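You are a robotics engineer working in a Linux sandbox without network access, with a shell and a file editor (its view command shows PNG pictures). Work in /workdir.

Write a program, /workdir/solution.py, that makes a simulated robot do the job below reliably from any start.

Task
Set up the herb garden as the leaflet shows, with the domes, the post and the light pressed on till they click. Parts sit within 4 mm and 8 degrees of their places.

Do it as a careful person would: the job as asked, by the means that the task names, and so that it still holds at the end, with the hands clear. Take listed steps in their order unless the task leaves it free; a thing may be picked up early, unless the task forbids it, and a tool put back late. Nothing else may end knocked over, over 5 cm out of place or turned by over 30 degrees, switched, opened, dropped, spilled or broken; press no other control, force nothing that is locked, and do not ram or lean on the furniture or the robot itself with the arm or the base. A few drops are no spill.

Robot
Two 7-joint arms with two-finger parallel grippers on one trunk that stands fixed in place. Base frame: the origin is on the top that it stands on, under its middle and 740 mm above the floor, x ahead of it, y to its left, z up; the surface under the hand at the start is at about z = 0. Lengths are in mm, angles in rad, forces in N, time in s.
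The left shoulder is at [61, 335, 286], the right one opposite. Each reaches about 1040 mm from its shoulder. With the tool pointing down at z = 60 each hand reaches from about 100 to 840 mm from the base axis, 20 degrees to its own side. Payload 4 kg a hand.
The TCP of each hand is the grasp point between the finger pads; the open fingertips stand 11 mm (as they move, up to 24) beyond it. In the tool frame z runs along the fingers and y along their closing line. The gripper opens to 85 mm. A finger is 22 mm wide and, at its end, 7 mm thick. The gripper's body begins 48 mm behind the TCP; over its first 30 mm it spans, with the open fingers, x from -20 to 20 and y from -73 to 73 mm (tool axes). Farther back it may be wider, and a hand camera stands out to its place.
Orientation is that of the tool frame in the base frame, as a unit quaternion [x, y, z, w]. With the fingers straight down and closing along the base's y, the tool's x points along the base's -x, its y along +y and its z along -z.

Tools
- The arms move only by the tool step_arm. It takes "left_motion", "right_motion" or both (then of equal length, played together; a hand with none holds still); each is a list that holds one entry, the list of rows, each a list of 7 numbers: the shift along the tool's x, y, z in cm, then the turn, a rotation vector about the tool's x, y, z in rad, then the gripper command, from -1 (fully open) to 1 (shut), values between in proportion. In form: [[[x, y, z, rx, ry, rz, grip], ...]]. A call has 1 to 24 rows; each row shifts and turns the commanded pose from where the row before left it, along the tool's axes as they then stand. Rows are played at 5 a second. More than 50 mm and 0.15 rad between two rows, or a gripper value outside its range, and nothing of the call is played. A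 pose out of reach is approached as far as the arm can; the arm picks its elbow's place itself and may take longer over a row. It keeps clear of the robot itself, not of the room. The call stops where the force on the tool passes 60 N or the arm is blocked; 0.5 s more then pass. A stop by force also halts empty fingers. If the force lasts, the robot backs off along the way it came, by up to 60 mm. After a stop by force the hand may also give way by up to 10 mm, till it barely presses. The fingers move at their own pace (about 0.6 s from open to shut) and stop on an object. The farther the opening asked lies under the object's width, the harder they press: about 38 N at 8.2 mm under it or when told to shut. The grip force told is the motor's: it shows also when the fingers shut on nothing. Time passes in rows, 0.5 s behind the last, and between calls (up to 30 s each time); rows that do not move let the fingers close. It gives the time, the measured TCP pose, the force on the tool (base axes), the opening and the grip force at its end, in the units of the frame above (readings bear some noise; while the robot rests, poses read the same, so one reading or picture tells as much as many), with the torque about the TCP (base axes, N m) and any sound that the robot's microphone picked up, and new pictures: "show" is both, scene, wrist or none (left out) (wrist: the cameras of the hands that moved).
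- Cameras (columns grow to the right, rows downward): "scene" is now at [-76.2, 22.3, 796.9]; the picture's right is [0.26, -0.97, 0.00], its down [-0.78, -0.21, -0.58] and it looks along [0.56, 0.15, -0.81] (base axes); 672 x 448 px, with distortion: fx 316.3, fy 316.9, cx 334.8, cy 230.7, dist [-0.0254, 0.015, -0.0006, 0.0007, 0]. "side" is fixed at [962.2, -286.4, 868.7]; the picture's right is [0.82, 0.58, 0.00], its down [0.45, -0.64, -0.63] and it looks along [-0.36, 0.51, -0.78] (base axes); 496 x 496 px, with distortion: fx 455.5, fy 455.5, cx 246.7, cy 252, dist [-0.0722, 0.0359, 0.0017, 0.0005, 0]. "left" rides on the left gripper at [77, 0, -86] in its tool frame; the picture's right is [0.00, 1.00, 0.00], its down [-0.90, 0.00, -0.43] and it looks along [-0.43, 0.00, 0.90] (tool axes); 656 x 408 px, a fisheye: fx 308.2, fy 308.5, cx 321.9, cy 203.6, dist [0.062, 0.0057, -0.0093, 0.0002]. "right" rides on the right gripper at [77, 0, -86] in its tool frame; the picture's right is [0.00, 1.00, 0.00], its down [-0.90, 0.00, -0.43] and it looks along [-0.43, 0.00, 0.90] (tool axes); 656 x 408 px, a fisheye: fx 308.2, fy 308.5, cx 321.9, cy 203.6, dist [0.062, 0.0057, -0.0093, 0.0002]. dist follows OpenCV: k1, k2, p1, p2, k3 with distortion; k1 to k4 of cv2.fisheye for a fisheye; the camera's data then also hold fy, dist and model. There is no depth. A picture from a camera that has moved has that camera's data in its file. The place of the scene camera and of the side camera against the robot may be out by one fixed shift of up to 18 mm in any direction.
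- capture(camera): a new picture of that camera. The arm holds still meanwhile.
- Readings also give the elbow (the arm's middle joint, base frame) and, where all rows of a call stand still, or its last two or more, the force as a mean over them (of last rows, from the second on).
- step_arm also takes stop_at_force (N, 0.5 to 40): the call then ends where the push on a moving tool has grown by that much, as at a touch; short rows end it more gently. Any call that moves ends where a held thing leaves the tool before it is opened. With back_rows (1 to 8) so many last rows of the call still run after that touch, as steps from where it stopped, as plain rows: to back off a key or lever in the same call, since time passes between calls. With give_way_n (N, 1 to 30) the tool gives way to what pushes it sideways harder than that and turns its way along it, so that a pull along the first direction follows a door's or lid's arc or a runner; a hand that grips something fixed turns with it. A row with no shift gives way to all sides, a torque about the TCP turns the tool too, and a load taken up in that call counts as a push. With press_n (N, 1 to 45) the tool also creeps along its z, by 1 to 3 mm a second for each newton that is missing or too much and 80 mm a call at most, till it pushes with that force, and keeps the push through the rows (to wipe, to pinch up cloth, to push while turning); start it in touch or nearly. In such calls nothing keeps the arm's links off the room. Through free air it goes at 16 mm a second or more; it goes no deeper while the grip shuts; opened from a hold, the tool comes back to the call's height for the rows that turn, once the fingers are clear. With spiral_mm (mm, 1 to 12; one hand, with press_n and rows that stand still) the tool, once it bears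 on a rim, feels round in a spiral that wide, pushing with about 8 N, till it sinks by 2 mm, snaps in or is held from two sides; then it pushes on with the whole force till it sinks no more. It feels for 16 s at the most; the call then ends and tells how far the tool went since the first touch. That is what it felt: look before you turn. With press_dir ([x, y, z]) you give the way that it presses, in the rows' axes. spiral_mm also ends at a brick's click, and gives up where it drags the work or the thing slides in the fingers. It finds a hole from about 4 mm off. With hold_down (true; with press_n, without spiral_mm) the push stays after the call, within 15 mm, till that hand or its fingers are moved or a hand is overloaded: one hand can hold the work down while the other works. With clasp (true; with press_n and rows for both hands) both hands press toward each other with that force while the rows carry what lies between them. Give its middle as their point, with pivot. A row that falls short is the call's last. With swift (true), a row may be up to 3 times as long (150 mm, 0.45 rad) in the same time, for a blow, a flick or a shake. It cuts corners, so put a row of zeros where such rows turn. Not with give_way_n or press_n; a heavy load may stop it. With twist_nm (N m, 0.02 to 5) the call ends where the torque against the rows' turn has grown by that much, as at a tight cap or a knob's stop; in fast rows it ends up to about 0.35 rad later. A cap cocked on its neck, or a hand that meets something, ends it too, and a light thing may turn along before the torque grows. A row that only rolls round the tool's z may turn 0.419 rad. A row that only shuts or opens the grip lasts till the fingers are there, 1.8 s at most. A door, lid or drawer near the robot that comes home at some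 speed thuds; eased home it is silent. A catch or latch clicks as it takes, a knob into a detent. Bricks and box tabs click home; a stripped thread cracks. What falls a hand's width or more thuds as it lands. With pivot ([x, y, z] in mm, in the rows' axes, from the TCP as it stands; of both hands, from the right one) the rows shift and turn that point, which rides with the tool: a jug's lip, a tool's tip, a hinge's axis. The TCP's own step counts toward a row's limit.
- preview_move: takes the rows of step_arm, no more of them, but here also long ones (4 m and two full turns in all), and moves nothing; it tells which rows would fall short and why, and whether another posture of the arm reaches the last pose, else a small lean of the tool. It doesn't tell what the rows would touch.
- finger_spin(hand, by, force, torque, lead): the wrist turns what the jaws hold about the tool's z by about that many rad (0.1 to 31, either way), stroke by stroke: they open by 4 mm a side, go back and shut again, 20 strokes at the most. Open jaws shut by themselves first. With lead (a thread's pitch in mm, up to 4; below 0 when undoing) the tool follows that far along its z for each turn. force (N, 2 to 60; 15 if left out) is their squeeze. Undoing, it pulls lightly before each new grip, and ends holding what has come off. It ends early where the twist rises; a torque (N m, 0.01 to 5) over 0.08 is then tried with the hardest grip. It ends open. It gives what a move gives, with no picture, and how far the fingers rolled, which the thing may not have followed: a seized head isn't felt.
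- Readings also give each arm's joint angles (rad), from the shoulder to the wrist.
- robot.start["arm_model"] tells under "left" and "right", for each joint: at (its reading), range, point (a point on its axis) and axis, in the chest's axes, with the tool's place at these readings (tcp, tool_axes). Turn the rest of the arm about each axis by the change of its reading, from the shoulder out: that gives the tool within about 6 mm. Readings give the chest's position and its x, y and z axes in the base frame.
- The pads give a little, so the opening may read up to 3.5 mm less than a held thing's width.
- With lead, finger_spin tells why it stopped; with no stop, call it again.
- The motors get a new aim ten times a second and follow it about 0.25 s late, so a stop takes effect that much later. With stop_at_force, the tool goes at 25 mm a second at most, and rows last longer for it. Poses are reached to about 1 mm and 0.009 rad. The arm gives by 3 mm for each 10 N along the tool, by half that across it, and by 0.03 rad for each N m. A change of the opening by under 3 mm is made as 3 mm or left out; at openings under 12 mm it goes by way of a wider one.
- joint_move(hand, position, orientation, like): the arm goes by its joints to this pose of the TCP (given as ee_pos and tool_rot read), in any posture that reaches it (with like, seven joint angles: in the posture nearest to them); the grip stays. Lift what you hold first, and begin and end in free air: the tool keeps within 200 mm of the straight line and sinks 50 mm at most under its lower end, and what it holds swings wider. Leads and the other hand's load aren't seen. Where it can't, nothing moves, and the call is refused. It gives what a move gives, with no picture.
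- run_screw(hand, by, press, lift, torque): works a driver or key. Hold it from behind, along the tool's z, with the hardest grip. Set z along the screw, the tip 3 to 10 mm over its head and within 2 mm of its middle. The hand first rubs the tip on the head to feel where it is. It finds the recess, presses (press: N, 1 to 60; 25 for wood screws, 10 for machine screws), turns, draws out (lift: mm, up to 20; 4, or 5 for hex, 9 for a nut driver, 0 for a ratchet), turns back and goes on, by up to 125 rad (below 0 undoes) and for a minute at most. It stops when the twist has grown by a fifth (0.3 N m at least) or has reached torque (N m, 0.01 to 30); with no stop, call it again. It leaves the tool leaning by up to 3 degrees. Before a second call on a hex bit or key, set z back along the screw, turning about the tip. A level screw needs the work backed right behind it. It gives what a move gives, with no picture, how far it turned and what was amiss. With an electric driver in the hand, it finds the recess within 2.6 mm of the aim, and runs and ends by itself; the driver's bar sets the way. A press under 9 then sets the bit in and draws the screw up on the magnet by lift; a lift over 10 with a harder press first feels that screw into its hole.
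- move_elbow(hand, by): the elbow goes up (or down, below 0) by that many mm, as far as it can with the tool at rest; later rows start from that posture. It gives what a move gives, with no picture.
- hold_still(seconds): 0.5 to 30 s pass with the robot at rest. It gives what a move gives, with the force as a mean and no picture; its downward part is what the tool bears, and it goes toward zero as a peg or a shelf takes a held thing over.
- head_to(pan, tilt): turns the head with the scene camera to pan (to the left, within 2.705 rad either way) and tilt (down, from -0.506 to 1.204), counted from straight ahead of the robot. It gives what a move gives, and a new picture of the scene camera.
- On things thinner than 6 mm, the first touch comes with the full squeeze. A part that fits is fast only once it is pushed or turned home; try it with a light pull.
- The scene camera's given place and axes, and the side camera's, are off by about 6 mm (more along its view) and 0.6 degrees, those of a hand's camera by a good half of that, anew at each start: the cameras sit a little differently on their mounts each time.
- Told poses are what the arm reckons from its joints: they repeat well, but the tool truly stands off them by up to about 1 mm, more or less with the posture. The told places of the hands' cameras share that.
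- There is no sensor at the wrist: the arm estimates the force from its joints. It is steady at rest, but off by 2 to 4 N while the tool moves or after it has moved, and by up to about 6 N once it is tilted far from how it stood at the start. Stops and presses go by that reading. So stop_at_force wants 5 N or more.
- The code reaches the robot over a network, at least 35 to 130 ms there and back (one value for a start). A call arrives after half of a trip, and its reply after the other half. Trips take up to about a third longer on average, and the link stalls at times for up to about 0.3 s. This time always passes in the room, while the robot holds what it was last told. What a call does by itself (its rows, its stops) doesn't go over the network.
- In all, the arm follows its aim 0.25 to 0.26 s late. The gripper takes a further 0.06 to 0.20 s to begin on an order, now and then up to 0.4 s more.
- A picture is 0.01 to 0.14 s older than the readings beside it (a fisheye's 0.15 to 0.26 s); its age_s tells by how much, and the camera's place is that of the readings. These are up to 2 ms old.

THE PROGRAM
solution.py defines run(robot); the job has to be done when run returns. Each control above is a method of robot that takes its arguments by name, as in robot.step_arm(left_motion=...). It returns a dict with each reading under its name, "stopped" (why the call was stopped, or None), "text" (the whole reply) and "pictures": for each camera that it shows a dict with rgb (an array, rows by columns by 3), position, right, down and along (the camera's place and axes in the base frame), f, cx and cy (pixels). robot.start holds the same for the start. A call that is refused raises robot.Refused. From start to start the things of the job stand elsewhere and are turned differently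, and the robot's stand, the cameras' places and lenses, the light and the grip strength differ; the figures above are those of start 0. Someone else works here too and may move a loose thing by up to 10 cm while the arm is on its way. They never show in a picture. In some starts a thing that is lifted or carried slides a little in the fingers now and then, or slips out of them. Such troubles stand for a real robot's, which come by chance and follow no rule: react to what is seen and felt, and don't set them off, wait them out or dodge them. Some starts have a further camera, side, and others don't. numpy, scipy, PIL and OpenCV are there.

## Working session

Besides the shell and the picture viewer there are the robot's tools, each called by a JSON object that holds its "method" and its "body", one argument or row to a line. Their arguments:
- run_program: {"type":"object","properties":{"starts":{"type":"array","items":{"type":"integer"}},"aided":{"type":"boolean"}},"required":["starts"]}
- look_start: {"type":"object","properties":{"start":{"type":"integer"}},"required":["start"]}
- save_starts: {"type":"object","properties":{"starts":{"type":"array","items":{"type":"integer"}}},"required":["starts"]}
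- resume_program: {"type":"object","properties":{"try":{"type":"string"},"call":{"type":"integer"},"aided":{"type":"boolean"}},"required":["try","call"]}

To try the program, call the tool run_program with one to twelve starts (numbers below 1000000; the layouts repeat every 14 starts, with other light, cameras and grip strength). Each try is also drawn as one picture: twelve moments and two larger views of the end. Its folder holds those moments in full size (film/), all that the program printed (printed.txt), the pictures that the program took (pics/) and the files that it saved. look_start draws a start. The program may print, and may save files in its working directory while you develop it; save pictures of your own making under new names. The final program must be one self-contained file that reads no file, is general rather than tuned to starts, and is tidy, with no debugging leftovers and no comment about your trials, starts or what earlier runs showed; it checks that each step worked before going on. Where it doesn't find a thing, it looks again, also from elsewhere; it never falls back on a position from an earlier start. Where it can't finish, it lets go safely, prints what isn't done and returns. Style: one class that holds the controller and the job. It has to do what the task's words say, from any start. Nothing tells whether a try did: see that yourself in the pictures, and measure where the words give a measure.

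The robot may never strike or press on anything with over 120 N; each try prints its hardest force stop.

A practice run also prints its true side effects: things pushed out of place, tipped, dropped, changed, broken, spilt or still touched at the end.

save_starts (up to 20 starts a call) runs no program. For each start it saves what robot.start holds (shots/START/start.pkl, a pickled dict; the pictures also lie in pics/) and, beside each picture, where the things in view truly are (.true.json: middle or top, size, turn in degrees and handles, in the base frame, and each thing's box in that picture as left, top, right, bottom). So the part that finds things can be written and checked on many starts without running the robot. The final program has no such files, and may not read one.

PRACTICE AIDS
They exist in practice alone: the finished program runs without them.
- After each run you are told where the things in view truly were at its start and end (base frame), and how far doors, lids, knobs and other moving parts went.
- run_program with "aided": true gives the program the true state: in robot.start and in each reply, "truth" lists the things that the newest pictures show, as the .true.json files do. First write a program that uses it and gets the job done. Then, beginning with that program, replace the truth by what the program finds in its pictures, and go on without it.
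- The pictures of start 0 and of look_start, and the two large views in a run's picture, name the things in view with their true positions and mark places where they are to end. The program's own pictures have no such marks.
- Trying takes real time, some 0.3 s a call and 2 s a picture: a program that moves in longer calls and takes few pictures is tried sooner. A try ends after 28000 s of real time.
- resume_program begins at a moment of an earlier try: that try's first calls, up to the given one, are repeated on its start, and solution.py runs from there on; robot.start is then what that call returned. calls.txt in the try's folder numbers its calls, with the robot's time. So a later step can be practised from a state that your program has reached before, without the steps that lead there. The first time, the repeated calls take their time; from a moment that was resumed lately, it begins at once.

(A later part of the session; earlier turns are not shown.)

```bash
cd /workdir; ls; ls dev | head -100; wc -l dev/src/*.py; cat dev/mk.sh
```

```text
dev
pics
runs
shots
solution.py
start0
v
ba.py
ba2.py
base.py
dbg.py
dims.py
e1.py
e2.py
e3.py
e4.py
e5.py
e6.py
ed.py
final_v10.py
inj_chain.py
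inj_drag.py
inj_drop.py
inj_drop2.py
inj_drop3.py
inj_resume.py
inj_room.py
kit.py
lg.sh
m1.py
m2.py
m3.py
meas.py
mk.sh
mont.py
mount0.npy
mount3.npy
mv.py
old_sift.py
show.py
sp.py
src
src_v1
src_v10
src_v11
src_v2
src_v3
src_v4
src_v5
src_v6
src_v7
src_v8
src_v9
t1.py
t10.py
t11.py
t12.py
t13.py
t14.py
t15.py
t16.py
t17.py
t18.py
t19.py
t2.py
t20.py
t21.py
t22.py
t23.py
t24.py
t25.py
t26.py
t27.py
t28.py
t29.py
t3.py
t30.py
t31.py
t32.py
t33.py
t34.py
t35.py
t36.py
t37.py
t38.py
t39.py
t4.py
t40.py
t41.py
t42.py
t43.py
t44.py
t45.py
t46.py
t47.py
t48.py
t49.py
t5.py
t50.py
t6.py
t7.py
t8.py
t9.py
truthkit.py
x1.py
x2.py
x3.py
   201 dev/src/a_head.py
    54 dev/src/b2_lens.py
    50 dev/src/b3_colour.py
   182 dev/src/b_shapes.py
   332 dev/src/c_arm.py
    76 dev/src/d1_look.py
   108 dev/src/d2_fit.py
   389 dev/src/d3_find.py
   261 dev/src/e_plan.py
   442 dev/src/f_job.py
  2095 total
#!/bin/bash
cd /workdir; if [ "$1" = final ]; then cat dev/src/*.py > solution.py; else cat dev/src/*.py dev/dbg.py $@ > solution.py; fi; python -c "import solution"
```

```bash
cd /workdir; cp -r dev/src dev/src_v12; dev/mk.sh final; cp solution.py dev/final_v12.py; cat dev/src/a_head.py dev/src/b_shapes.py
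```

```text
"""Sets up the herb garden with the left arm and the camera on its hand.

Lengths are in mm and poses are 4 x 4 matrices in the base frame. Every thing has a model made of convex
solids. The models are fitted to the pictures, before and after each grip, and the same solids keep the
hand clear of whatever it isn't meant to touch.
"""
import re
from functools import lru_cache
from itertools import product
from types import SimpleNamespace

import cv2
import numpy as np
from scipy.ndimage import gaussian_filter1d
from scipy.spatial import ConvexHull
from scipy.spatial.transform import Rotation


class Record(SimpleNamespace):
    """A bundle of named values that equals only itself."""
    __eq__, __ne__, __hash__ = object.__eq__, object.__ne__, object.__hash__


# ---------------------------------------------------------------- geometry

def unit(v):
    return v / np.maximum(np.linalg.norm(v, axis=-1, keepdims=True), 1e-9)


def shift(x=0.0, y=0.0, z=0.0):
    offset = np.stack(np.broadcast_arrays(x, y, z), -1)
    out = np.tile(np.eye(4), offset.shape[:-1] + (1, 1))
    out[..., :3, 3] = offset
    return out


def motion(offset, rotation):
    """Poses from offsets and rotation vectors."""
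    rotation = np.asarray(rotation, float)
    out = np.tile(np.eye(4), rotation.shape[:-1] + (1, 1))
    out[..., :3, :3] = Rotation.from_rotvec(rotation.reshape(-1, 3)).as_matrix().reshape(rotation.shape + (3,))
    out[..., :3, 3] = offset
    return out


def turn(axis, degrees):
    return motion(0.0, np.radians(degrees)[..., None] * np.eye(3)["xyz".index(axis)])


def rotvec(pose):
    return Rotation.from_matrix(pose[..., :3, :3].reshape(-1, 3, 3)).as_rotvec().reshape(pose.shape[:-2] + (3,))


def inverse(pose):
    return np.linalg.inv(pose)


def apply(pose, points):
    return np.asarray(points, float) @ np.swapaxes(pose[..., :3, :3], -1, -2) + pose[..., None, :3, 3]


def apart(a, b):
    """The distance in mm and the angle in degrees between poses."""
    step = inverse(a) @ b
    return np.linalg.norm(step[..., :3, 3], axis=-1), np.degrees(np.linalg.norm(rotvec(step), axis=-1))


def between(a, b, shares):
    """Poses on the straight way from a to b."""
    shares = np.asarray(shares, float)[:, None]
    step = inverse(a) @ b
    return a @ motion(shares * step[:3, 3], shares * rotvec(step))


def lean(pose):
    """The angle of a pose's z axis from the vertical, in degrees."""
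    return np.degrees(np.arccos(np.clip(pose[..., 2, 2], -1, 1)))


def heading_of(pose):
    return np.degrees(np.arctan2(pose[..., 1, 0], pose[..., 0, 0]))


def pointing(x, y, z, heading, tilt=0.0):
    """A tool pose: fingers down, camera toward the heading, then tilted that way."""
    return shift(x, y, z) @ turn("z", heading) @ turn("y", -np.asarray(tilt)) @ turn("x", 180)


# ---------------------------------------------------------------- solids

def outline(half_x, half_y, radius, z, x=0.0, y=0.0):
    """A level rectangle with rounded corners, anticlockwise."""
    steps = 8 if radius else 1
    angle = (np.arange(4 * steps) + 0.5) * np.pi / 2 / steps
    way = np.c_[np.cos(angle), np.sin(angle)]
    points = np.sign(way) * [half_x - radius, half_y - radius] + way * radius / np.cos(angle[0]) + [x, y]
    return np.c_[points, np.full(len(points), float(z))]


def circle(radius, z, x=0.0):
    return outline(radius, radius, radius, z, x)


def trapezium(near_half, far_half, half_y, z, y=0.0):
    return np.array([[far_half, y + half_y, z], [-far_half, y + half_y, z],
                     [-near_half, y - half_y, z], [near_half, y - half_y, z]], float)


def edge_points(starts, ends, first, second, spacing):
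    """Points along edges, each with its edge's direction, its share of the length and both faces' normals."""
    length = np.linalg.norm(ends - starts, axis=1)
    pieces = np.ceil(length / spacing).astype(int)
    edge = np.repeat(np.arange(len(starts)), pieces)
    share = (np.arange(len(edge)) - np.repeat(np.cumsum(pieces) - pieces, pieces) + 0.5) / pieces[edge]
    along = (ends - starts)[edge]
    return Record(points=starts[edge] + share[:, None] * along, along=along / pieces[edge, None],
                  first=first[edge], second=second[edge])


def solid(*rings, colour=None, spacing=6.0):
    """The convex body through level outlines with equally many corners, given from the bottom up."""
    corner = np.array(rings)
    after = np.roll(corner, -1, 1)
    side = unit(np.cross(after[:-1] - corner[:-1] + after[1:] - corner[1:], corner[1:] - corner[:-1]))
    up = np.tile([0.0, 0.0, 1.0], (1, corner.shape[1], 1))
    faces = np.concatenate([-up, side, up])
    level = corner, after, faces[:-1], faces[1:]
    rising = corner[:-1], corner[1:], np.roll(side, 1, 1), side
    edges = edge_points(*(np.vstack([a.reshape(-1, 3), b.reshape(-1, 3)]) for a, b in zip(level, rising)), spacing)
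    normals = np.vstack([-up[0, 0], side.reshape(-1, 3), up[0, 0]])
    corners = corner.reshape(-1, 3)
    return Record(corners=corners, normals=normals, offsets=(corners @ normals.T).max(0), edges=edges, colour=colour,
                  low=corners.min(0), high=corners.max(0))


def box(half_x, half_y, z0, z1, radius=0.0, x=0.0, y=0.0, **options):
    return solid(outline(half_x, half_y, radius, z0, x, y), outline(half_x, half_y, radius, z1, x, y), **options)


def lathe(*profile, **options):
    return solid(*(circle(radius, z) for radius, z in profile), **options)


def opening_rim(ring):
    """The edge of an opening in a top face."""
    up = np.tile([0.0, 0.0, 1.0], (len(ring), 1))
    return edge_points(ring, np.roll(ring, -1, 0), up, up, 5.0)


def distance(body, points, limit):
    """A lower bound of the points' distances from a solid, up to the limit."""
    if points.size > 60000 and len(points) > 1:
        return np.concatenate([distance(body, half, limit) for half in np.array_split(points, 2)])
    out = np.full(points.shape[:-1], float(limit))
    near = np.all((points > body.low - limit) & (points < body.high + limit), -1)
    if near.any():
        inner = points[near]
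        planes = (inner @ body.normals.T - body.offsets).max(1)
        beyond = np.linalg.norm(np.maximum(np.maximum(body.low - inner, inner - body.high), 0), axis=1)
        out[near] = np.minimum(np.where(planes > 0, np.maximum(planes, beyond), planes), limit)
    return out


def thinned(points, spacing):
    return points[np.unique(np.round(points / spacing), axis=0, return_index=True)[1]]


def skin(solids, spacing):
    """Points that cover the corners and edges of solids."""
    return thinned(np.vstack([body.corners for body in solids] + [body.edges.points for body in solids]), spacing)


# ---------------------------------------------------------------- the hand

def fingertip(opening):
    """How far the fingertips stand beyond the TCP."""
    return np.sqrt(57.15 ** 2 - (opening / 2 - 4.93) ** 2) - 32.05


def finger_solids(opening):
    """The tip, the knuckle and the link of each finger."""
    inner, tip = opening / 2, fingertip(opening)
    pieces = ((5.0, [(11, inner, inner + 12, tip - 37), (11, inner, inner + 7.5, tip)]),
              (9.0, [(20, inner - 3, inner + 32, tip - 58), (20, inner - 3, inner + 32, tip - 45),
                     (14, inner, inner + 20, tip - 35)]),
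              (12.0, [(20, 5, 69, -92), (20, inner - 3, inner + 32, tip - 58)]))
    return [solid(*(outline(half_x, (y1 - y0) / 2, 0, z, y=side * (y0 + y1) / 2) for half_x, y0, y1, z in rings),
                  spacing=spacing) for side in (1, -1) for spacing, rings in pieces]


CAMERA = (76.8, 0.0, -86.1)
PALM = [box(20, 30, -78, -50, spacing=8.0), box(36, 43, -100, -78, spacing=14.0),
        box(22, 22, -119, -75, x=83, spacing=11.0), box(14, 22, -130, -88, x=-51, spacing=11.0),
        box(45, 45, -175, -140, x=40, spacing=15.0), box(25, 16, -140, -105, x=60, spacing=15.0),
        lathe(*((46, z) for z in (-175, -150, -125, -100)))]
PALM_POINTS = np.vstack([skin(PALM[:-1], 5.0), PALM[-1].corners[::2]])


@lru_cache
def hand_points(opening):
    return np.vstack([skin(finger_solids(opening), 3.0), PALM_POINTS])


# ---------------------------------------------------------------- the things

BOARD_TOP = 10.0
DECK_TOP = 82.0
SOCKET_Y = 73.5
HOLES = (-85.0, 0.0, 85.0)
RIB_X = 43.0


def visible_edges(solids, rims):
    """The edge points of the coloured solids and of the rims, without those that lie within another solid."""
    groups = [(rim, "", np.ones(len(rim.points), bool)) for rim in rims]
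    for body in solids:
        if body.colour:
            gaps = [distance(other, body.edges.points, 1.0) for other in solids if other is not body]
            groups.append((body.edges, body.colour, np.min(gaps + [np.ones(len(body.edges.points))], 0) > 0.3))
    merged = Record(**{name: np.vstack([np.empty((0, 3))] + [getattr(edges, name)[kept] for edges, _, kept in groups])
                       for name in ("points", "along", "first", "second")})
    merged.colour = np.array([colour for _, colour, kept in groups for _ in range(kept.sum())], str)
    merged.sharp = (merged.colour == "") | ((merged.first * merged.second).sum(1) < 0.7)
    return merged


def kind(name, solids, rims=(), lies=(), tilts=(0,), rolls=(0,), twins=(np.eye(4),), is_round=False):
    """A kind of thing.

    It is found and set down upright, or else turned about its x axis by one of `lies`. After a fall it may be turned
    by any of the `tilts` about x and `rolls` about y. `twins` are moves that hardly show.
    """
    corners = np.vstack([body.corners for body in solids])
    middle = (corners.min(0) + corners.max(0)) / 2

    def resting(about_x, about_y=(0,)):
        ways = [turn("x", tilt) @ turn("y", roll) @ shift(*-middle) for tilt in about_x for roll in about_y]
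        return [shift(z=-apply(way, corners)[:, 2].min()) @ way for way in ways]

    return Record(name=name, solids=solids, edges=visible_edges(solids, rims), corners=corners, middle=middle,
                  radius=np.linalg.norm(corners - middle, axis=1).max(), skin=skin(solids, 7.0), round=is_round,
                  rests=resting((0, *lies)), tumbles=resting(tilts, rolls), twins=twins, grips=[], button=None)


ANY_TILT = range(0, 181, 20)
TANK = kind("tank", [box(135, 58, 0, 78, 28, colour="white"), box(21.8, 16.5, 0, 78, y=SOCKET_Y, colour="white")],
            [opening_rim(outline(131.3, 54.2, 26, 78)), opening_rim(trapezium(14.7, 10.6, 9.5, 78, SOCKET_Y))],
            twins=turn("z", [0, 180]))
DECK = kind("deck", [box(134.8, 58, 5.5, 10, 28, colour="black"), box(130, 53, 0, 5.5, 24, colour="black"),
                     box(2.5, 17, 10, 23, x=RIB_X), box(2.5, 17, 10, 23, x=-RIB_X)],
            [opening_rim(circle(19.7, 10, x)) for x in HOLES], tilts=range(-45, 46, 15), rolls=range(-24, 25, 12))
BASKET = kind("basket", [lathe((12.3, 0), (19.5, 39), colour="white"), lathe((24.6, 39), (24.6, 41), colour="white"),
                         lathe((21.8, 41), (21.8, 52), colour="white")], [opening_rim(circle(18.1, 52))],
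              lies=[74, 180], tilts=ANY_TILT, is_round=True)
PLUG = kind("plug", [lathe((8, 0), (14.3, 40), (14.3, 56), colour="brown")], lies=[82, 180],
            tilts=ANY_TILT, is_round=True)
DOME_PROFILE = (24, 0), (24, 11.5), (22.8, 17.3), (20.2, 23), (14.3, 29)
DOME = kind("dome", [lathe(*DOME_PROFILE, colour="blue")], lies=[113, 180, 20], tilts=ANY_TILT, is_round=True)
# A basket with its plug inside and its dome clicked on.
POD = kind("pod", BASKET.solids[:2] + [lathe((24.3, 41), *((r, z + 43) for r, z in DOME_PROFILE[1:]), colour="blue")],
           lies=[74, 90], tilts=ANY_TILT, is_round=True)
POST = kind("post", [solid(trapezium(14, 10, 9, 0), trapezium(14, 10, 9, 35), colour="black"),
                     solid(trapezium(11.3, 7.9, 6.8, 35), trapezium(11.3, 7.9, 6.8, 199), colour="white")],
            [opening_rim(trapezium(11.3, 7.9, 6.8, 35))], lies=[90], tilts=range(30, 151, 12),
            twins=turn("z", [0, 102, 180, 258]))
LIGHT = kind("light", [box(115, 26.5, 2, 20, 23, colour="white"), box(15.7, 17, 5, 20, y=43, colour="white"),
                       box(19, 14.4, 0, 22, y=SOCKET_Y, colour="white")],
             tilts=range(-80, 81, 20), rolls=range(-36, 37, 12))
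PARTS_BOARD = kind("parts board", [box(130, 150, 0, 9.5, 12, colour="green"), box(18, 115, 9.5, 24, x=-22),
                                   box(16, 3, 9.5, 26, x=104, y=62), box(16, 3, 9.5, 26, x=104, y=-29)],
                   [opening_rim(shift(y=y)[:3, 3] + circle(11.4, 24, -22)) for y in (-90, 0, 90)],
                   twins=turn("z", [0, 90, 180, 270]))
FAR_BOARD = kind("far board", [box(140, 150, 0, 9.5, 12, colour="green")], twins=turn("z", [0, 90]))

LEAFLET = kind("leaflet", [solid(outline(210, 10, 0, 0, y=-10), outline(210, 8, 0, 8, y=-12), colour="white"),
                           solid(outline(210, 1, 0, 8, y=-5), outline(210, 1, 0, 80, y=-41), colour="white"),
                           solid(outline(210, 95, 0, 0, y=-97), outline(210, 2, 0, 268, y=-137))],
               twins=shift(np.arange(-80, 81, 40)))

SCENERY = (PARTS_BOARD, FAR_BOARD, LEAFLET)

# Room that the left hand leaves to its own arm's foot and to the head's mast.
TRUNK = kind("trunk", [box(50, 50, 0, 340, 50, x=60, y=332), box(60, 60, 0, 900, 60, x=-25)])
# Room that is left free round a part for the hand to get at it.
ELBOW_ROOM = kind("elbow room", [box(110, 110, 0, 100, 110)])


# ---------------------------------------------------------------- gripping and fitting

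def grip_family(point, headings, pitches, width, depth, squeeze, play, cost=0.0, fits=True, aside=0.0, skew=0.0,
                roll=0.0):
    """Grips that close on a point of a thing, `depth` behind the fingertips.

    The jaws come `play` wider than the thing and shut to `squeeze` under its width. With `aside`, a pitched
    finger meets the point that much nearer to its lower corner. With `skew` they come turned by that angle and
    straighten the thing as they shut. A `roll` of 90 degrees has them close along the thing's z axis. `fits` tells
    whether the grips serve to fit the thing.
    """
    def tool(heading, pitch):
        return (shift(*point) @ turn("z", heading) @ turn("x", roll) @ pointing(0, 0, 0, 0, pitch)
                @ shift(x=aside * np.sign(pitch), z=depth - fingertip(width)))

    return [Record(tool=tool(heading + skew, pitch), hold=tool(heading, pitch), width=width,
                   wide=min(width + play, 85.0), shut=max(width - squeeze, 0.0), cost=cost + min(abs(pitch), 80) / 12,
                   fits=fits)
            for heading in headings for pitch in pitches]


def both_ways(*angles):
    return [sign * angle for angle in angles for sign in (1, -1)]


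def low_grips(x, y, headings, pitches, width, floor, **options):
    """Grips on a low thing whose fingers end just over the floor, however they are pitched."""
    return [grip for pitch in pitches for grip in
            grip_family((x, y, floor + 11 * abs(np.sin(np.radians(pitch)))), headings, [pitch], width, 0.0, **options)]


AROUND = range(0, 360, 15)
DECK.grips = [grip for x in (RIB_X, -RIB_X) for grip in
              low_grips(x, 0, (90, 270), [0] + both_ways(8, 16, 24), 5.0, 12.0, squeeze=5, play=26)]
UPTURNED = both_ways(*range(90, 180, 15)) + [180]
BASKET.grips = (grip_family((0, 0, 48.5), AROUND, [0, 10, -10], 43.5, 4.0, 5, 22)
                + grip_family((0, 0, 48.5), AROUND, both_ways(*range(20, 81, 10)), 49.0, 9.0, 6, 18, 1.0)
                + grip_family((0, 0, 37), AROUND, UPTURNED, 49.0, 7.0, 6, 18, fits=False))
POD.grips = (grip_family((0, 0, 48.5), AROUND, [0, 10, -10], 49.0, 4.0, 6, 18)
             + [grip for grip in BASKET.grips if grip.width == 49.0])
PLUG.grips = (grip_family((0, 0, 49), AROUND, [0] + both_ways(*range(10, 81, 10)), 29.0, 6.5, 5, 20)
              + grip_family((0, 0, 43), AROUND, UPTURNED, 29.0, 5.0, 5, 20, fits=False)
              + grip_family((0, 0, 12), AROUND, UPTURNED[-5:], 22.0, 6.0, 6, 20, 5.0, fits=False)
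              + [grip for roll in (90, -90) for grip in
                 grip_family((0, 0, 28), AROUND, [0], 56.0, 4.5, 5, 16, 10.0, fits=False, roll=roll)])
DOME.grips = (grip_family((0, 0, 2.5), AROUND, [0], 48.0, 0.0, 9, 18)
              + grip_family((0, 0, 4.0), AROUND, both_ways(10), 48.0, 0.0, 9, 18, 1.0)
              + [grip for pitch in (20, 30, 40) for grip in
                 grip_family((0, 0, 2 + 5 * np.sin(np.radians(pitch))), AROUND, both_ways(pitch), 48.0, 0.0, 9, 18,
                             pitch / 10, aside=6.0)]
              + grip_family((0, 0, 13), AROUND, both_ways(50, 60, 70), 48.0, 6.0, 9, 18, 12.0)
              + grip_family((0, 0, 10), AROUND, both_ways(75) + UPTURNED, 48.0, 7.0, 9, 18, fits=False))
POST.grips = (grip_family((0, 0, 188), (0, 180), [0] + both_ways(10, 20, 30), 14.0, 14.0, 14, 26)
              + [grip for z, depth in product((20, 55, 95, 115, 140, 185), (9.5, 5.5, 3.5))
                 for heading, width in (((90, 28), (0, 18)) if z < 35 else ((90, 24), (0, 14)))
                 for grip in grip_family((0, 0, z), (heading, heading + 180),
                                         both_ways(70, 80, 90) if z > 90 else both_ways(90, 100, 110), width, depth,
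                                         width, 24, 9.5 - depth + abs(z - 95) / 5 + 15 * (z < 90), False)])
LIGHT.grips = (low_grips(0, SOCKET_Y, (90, 270), [0] + both_ways(10, 20, 30), 38.0, 4.0, squeeze=38, play=24)
               + [grip for skew in (0, 12, -12, 24, -24) for x, y, heading, width in
                  ((0, SOCKET_Y, 90, 38.0), (0, 46, 90, 30.0), (42, 0, 0, 54.0), (-42, 0, 0, 54.0),
                   (70, 0, 0, 54.0), (-70, 0, 0, 54.0))
                  for grip in low_grips(x, y, (heading, heading + 180), (0, 25, 40, 50, 56, 61), width, 2.5,
                                        squeeze=width, play=26 + abs(skew), fits=False, skew=skew,
                                        cost=abs(skew) / 3 + np.hypot(x, y - 10) / 20)])


def goes_in(part, lead, entry, inside, ledge=0, push=0, button=None, foot=(0, 0, 0)):
    """Tells how a part goes into its seat.

    It is brought `lead` above the seat. From `entry` down a rim can catch its `foot`, and under `inside` it is surely
    in. What surrounds the seat reaches up to `ledge` on the part. A `push` in N sets it, and a part that clicks can
    also be pressed home on its `button`.
    """
    vars(part).update(lead=lead, entry=entry, inside=inside, ledge=ledge, push=push, button=button, foot=np.array(foot))


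goes_in(DECK, 35, 6, 3.5, push=8)
goes_in(BASKET, 60, 39, 5, ledge=39)
goes_in(POD, 60, 39, 5, ledge=39)
goes_in(PLUG, 70, 49, 5, ledge=49)
goes_in(DOME, 40, 9, 4, ledge=-1, push=22, button=(0, 0, 28.5))
goes_in(POST, 55, 28, 16, push=30, button=(0, 0, 199))
goes_in(LIGHT, 40, 17, 12.5, push=34, button=(0, SOCKET_Y, 22), foot=(0, SOCKET_Y, 0))

APPROACH = 55.0
LIFT = 45.0
REGRIP_COST = 20.0
PARKED = pointing(470, 420, 400, -45)

# Places, headings and tilts of the tool from which the hand camera sees the whole work area from all sides.
SURVEY = [(520, 330, 200, -90, 40), (330, 170, 230, -80, 0), (300, 300, 200, -130, 15), (400, 200, 200, 0, 15),
          (500, 200, 190, 0, -25), (600, 170, 250, -50, 20), (760, 260, 200, -20, 40), (850, 150, 190, 20, 50),
          (570, 230, 250, 60, 25), (560, 100, 200, 90, 40), (380, 100, 190, 95, 25), (340, 250, 240, 90, 0)]
UNKNOWN = kind("unknown", [box(520, 200, 0, 120, x=620, y=200),
                           solid(outline(320, 125, 0, 0, 580, -100), outline(320, 55, 0, 280, 580, -170))])
```

```bash
cd /workdir; cat dev/src/d1_look.py dev/src/d2_fit.py
```

```text
    # ------------------------------------------------------------ taking pictures

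    def look(self):
        self.wait(0.5)
        if self.held:
            self.held.pose = self.tool() @ self.held.in_hand
        picture = self.listen(self.robot.capture(camera="left"))["pictures"]["left"]
        self.note_bias(picture)
        return self.make_view(picture, self.tool(), self.width())

    def look_from(self, tools):
        """Views from those of the tool poses that the arm gets to."""
        views = []
        for tool in tools:
            try:
                self.travel(tool)
            except Setback:
                self.rise()
            views.append(self.look())
            if self.held:
                views[-1].clear *= shadow(views[-1], self.held.kind.solids, self.held.pose, 5) == 0
        return views

    def vantages(self, point, count, away=170.0):
        """Tool poses from which the camera sees a point from sides as different as can be."""
        heading, tilt = (grid.ravel() for grid in np.meshgrid(np.arange(0, 360, 30), [-15, 0, 20, 40, 55]))
        tools = np.concatenate([pointing(*point, heading, tilt) @ shift(z=-away - more) for more in (0, 70, 140)])
        joints, miss = self.solve(tools)
        things, eyes = self.hazards(), apply(tools, [CAMERA])[:, 0]
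        cost = (self.strain(joints, miss) + self.crossing(joints) + np.linalg.norm(eyes - point, axis=1) / 30
                + np.tile(tilt, 3) / 15)
        points = self.moving_points(0.0, 40.0, 85.0)
        room = np.min([self.room(shift(z=up) @ tools, points, things) for up in (0, 40, 80, 120)], 0)
        cost[(room < 20) | (self.arm_room(joints, things) < 15)] = np.inf
        for thing in self.obstacles():
            if min(distance(body, apply(inverse(thing.pose), [point]), 15.0)[0] for body in thing.kind.solids) > 10:
                cost += 15 * np.array([blocked(eye, [point], thing.kind.solids, thing.pose)[0] for eye in eyes])
        ways, chosen, at = unit(eyes - point), [], self.joints()
        while len(chosen) < count and np.isfinite(cost).any():
            chosen.append(np.argmin(cost + 1.5 * np.abs(joints - at).max(1)))
            cost = cost + 25 * np.exp((ways @ ways[chosen[-1]] - 1) / 0.15)
            at = joints[chosen[-1]]
        return tools[chosen]

    def make_view(self, picture, tool, width):
        told = motion(picture["position"], rotvec(np.c_[picture["right"], picture["down"], picture["along"]]))
        lens = Record(centre=np.array([picture["cx"], picture["cy"]]), focal=np.array([picture["f"], picture["fy"]]),
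                      curve=np.r_[picture["dist"][::-1], 1.0])
        view = Record(told=told, lens=lens, tool=tool, width=width, plain=picture["rgb"])
        self.develop(view)
        return view

    def develop(self, view):
        """Balances a view's colours, and marks the pixels that neither the fingers nor the lens's rim hide."""
        view.camera = view.told @ self.mount
        view.image = cv2.GaussianBlur((view.plain * self.gain).astype(np.float32), (0, 0), 0.6)
        view.shares = colour_shares(view.image)
        rows, columns = view.image.shape[:2]
        across, down = np.meshgrid(np.arange(columns), np.arange(rows))
        aside = np.abs(across - view.lens.centre[0])
        inside = (np.hypot(aside, down - view.lens.centre[1]) < 0.525 * columns) & ((down < 0.9 * rows) | (aside < 35))
        fingers = shadow(view, finger_solids(view.width), view.tool, 3 if self.calibrated else 12)
        view.clear = (inside & (fingers == 0)).astype(np.float32)

    def balance(self, views):
        """Sets the colour gains by the table's wood."""
        floor = np.stack(np.meshgrid(np.arange(150, 1000, 10), np.arange(-20, 380, 10), 0), -1).reshape(-1, 3)
        colours = np.vstack([sample(view.image, pixels)[sample(view.clear, pixels) > 0.99]
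                             for view in views for pixels in [project(view, floor)]]) / self.gain + 1
        tints = np.log(colours[:, ::2] / colours[:, 1:2])
        tint = np.array([0.22, -0.3])
        for reach in (0.2, 0.15, 0.1, 0.08, 0.08, 0.08):
            wood = (np.linalg.norm(tints - tint, axis=1) < reach) & (colours[:, 1] > np.median(colours[:, 1]) * 0.7)
            tint = np.median(tints[wood], 0)
        self.gain = np.exp([0.12 - tint[0], 0, -0.23 - tint[1]]) * 110 / np.median(colours[wood, 1])

    # ------------------------------------------------------------ fitting models to pictures

    def in_sight(self, view, thing, points):
        """Which of a thing's points the view shows."""
        eye = view.camera[:3, 3]
        seen = sample(view.clear, project(view, points)) > 0.99
        for other in [thing] + [other for other in self.things if other is not thing and other.pose is not None]:
            way, middle = points[seen] - eye, apply(other.pose, [other.kind.middle])[0] - eye
            if len(way) and np.linalg.norm(np.cross(unit(way), middle), axis=1).min() < other.kind.radius:
                seen[seen] = ~blocked(eye, points[seen], other.kind.solids, other.pose)
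        return seen

    def match_edges(self, view, thing, reach):
        """Looks across each visible edge of the model, `reach` mm either way, for the picture's edge."""
        edges, eye = thing.kind.edges, view.camera[:3, 3]
        way = edges.points - apply(inverse(thing.pose), [eye])[0]
        first, second = (edges.first * way).sum(1) < 0, (edges.second * way).sum(1) < 0
        index = np.flatnonzero((first != second) | (first & edges.sharp))
        index = index[self.in_sight(view, thing, apply(thing.pose, edges.points[index]))]
        if len(index) < 4:
            return None
        points, axes = apply(thing.pose, edges.points[index]), thing.pose[:3, :3].T
        pixels = project(view, points)
        slopes = np.stack([project(view, points + 0.1 * step) - pixels for step in np.eye(3)], -1) / 0.1
        along = np.einsum("nab,nb->na", slopes, edges.along[index] @ axes)
        across = unit(along[:, ::-1] * [1, -1])
        pull = np.einsum("na,nab->nb", across, slopes)
        outward = np.where((pull * ((edges.first + edges.second)[index] @ axes)).sum(1) < 0, -1.0, 1.0)[:, None]
        across, pull = across * outward, pull * outward
        span = np.maximum(reach * np.linalg.norm(pull, axis=1), 2.0)[:, None]
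        steps = np.arange(-np.ceil(span.max()) - 3, np.ceil(span.max()) + 3.1, 0.5)
        line = pixels[:, None] + steps[:, None] * across[:, None]
        band = line[:, :, None] + np.array([-0.3, 0, 0.3])[:, None] * along[:, None, None]
        change = np.linalg.norm(gaussian_filter1d(np.sqrt(sample(view.image, band).mean(2)), 1.6, 1, order=1), axis=2)
        leaving = np.zeros_like(change)
        for colour in set(edges.colour[index]) - {""}:
            chosen = edges.colour[index] == colour
            share = sample(view.shares[colour], line[chosen]) / 255
            leaving[chosen] = np.maximum(-10 * gaussian_filter1d(share, 4.0, 1, order=1), 0)
        strength = change / (change + 0.15) * (0.4 + leaving) * (sample(view.clear, line) > 0.99)
        peaks = (change >= np.roll(change, 1, 1)) & (change > np.roll(change, -1, 1)) & (np.abs(steps) <= span)
        merit = peaks * strength * np.exp(-(steps / span) ** 2)
        row, best = np.arange(len(index)), np.clip(merit.argmax(1), 1, len(steps) - 2)
        before, at, after = (change[row, best + step] for step in (-1, 0, 1))
        offset = steps[best] + 0.25 * np.clip((before - after) / np.minimum(before - 2 * at + after, -1e-6), -1, 1)
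        return Record(index=index, points=points, pull=pull, offset=offset, span=span[:, 0],
                      strength=(peaks * strength)[row, best], outline=(first != second)[index],
                      length=np.minimum(np.linalg.norm(along, axis=1), 8.0) / 8)

    def fit(self, things, views, spreads, reaches, frames=None, mount=False):
        """Moves the things, and with `mount` the camera on the hand, till their edges meet those in the views.

        `spreads` tell how far each thing is expected to shift (mm) and turn (degrees) along the axes of its frame.
        Things that share a single spread move as one body.
        """
        def leverage(found, frame):
            pull = found.pull @ frame[:3, :3]
            return np.c_[pull, np.cross(apply(inverse(frame), found.points), pull)]

        frames = frames or [shift(*apply(thing.pose, [thing.kind.middle])[0]) for thing in things]
        numbers = np.minimum(np.arange(len(things)), len(spreads) - 1)
        starts = [thing.pose for thing in things]
        scale = np.r_[1.0, 1.0, 1.0, np.radians([1, 1, 1])]
        prior = np.diag(1 / (np.vstack([spreads, MOUNT_SPREAD]) * scale).ravel() ** 2)
        state = np.zeros((len(spreads) + 1, 6))
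        mounted = self.mount
        for reach in reaches:
            slopes, offsets, weights, widths = [np.empty((0, state.size))], [[]], [[]], [[]]
            for number, thing in zip(numbers, things):
                for view in views:
                    found = self.match_edges(view, thing, reach)
                    if found:
                        block = np.zeros((len(found.index),) + state.shape)
                        block[:, number] = leverage(found, frames[number])
                        if mount:
                            block[:, -1] = -leverage(found, view.camera)
                        slopes.append(block.reshape(len(block), -1))
                        offsets.append(found.offset)
                        weights.append(found.strength * found.length)
                        widths.append(found.span)
            slopes, offsets, weights, widths = map(np.concatenate, (slopes, offsets, weights, widths))
            step = np.zeros(state.size)
            for share in (1.0, 0.6, 0.4, 0.3, 0.3):
                width = np.maximum(share * widths, 0.7)
                weighted = slopes.T * weights / (1 + ((offsets - slopes @ step) / width) ** 2) ** 2 / (0.6 + width) ** 2
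                step = np.linalg.solve(weighted @ slopes + prior, weighted @ offsets - prior @ state.ravel())
            state += step.reshape(state.shape)
            moves = motion(state[:, :3], state[:, 3:])
            for number, thing, start in zip(numbers, things, starts):
                thing.pose = frames[number] @ moves[number] @ inverse(frames[number]) @ start
            if mount:
                self.mount = mounted @ moves[-1]
                for view in views:
                    view.camera = view.told @ self.mount

    def agreement(self, things, views):
        """From 0 to 1, how well the views bear out the things' outlines and colours, and how much they show."""
        met = shown = 0.0
        for thing, view in product(things, views):
            found = self.match_edges(view, thing, 2.5)
            if found:
                weight = found.length * np.where(found.outline, 1.0, 0.45)
                close = np.exp(-(found.offset / found.span) ** 2)
                full = 0.42 if thing.kind is POST and lean(thing.pose) < 30 else 0.6  # upright, it mirrors the table
                met += (weight * close * np.minimum(found.strength / full, 1)).sum()
                shown += weight.sum()
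        return met / (shown + 1), shown
```

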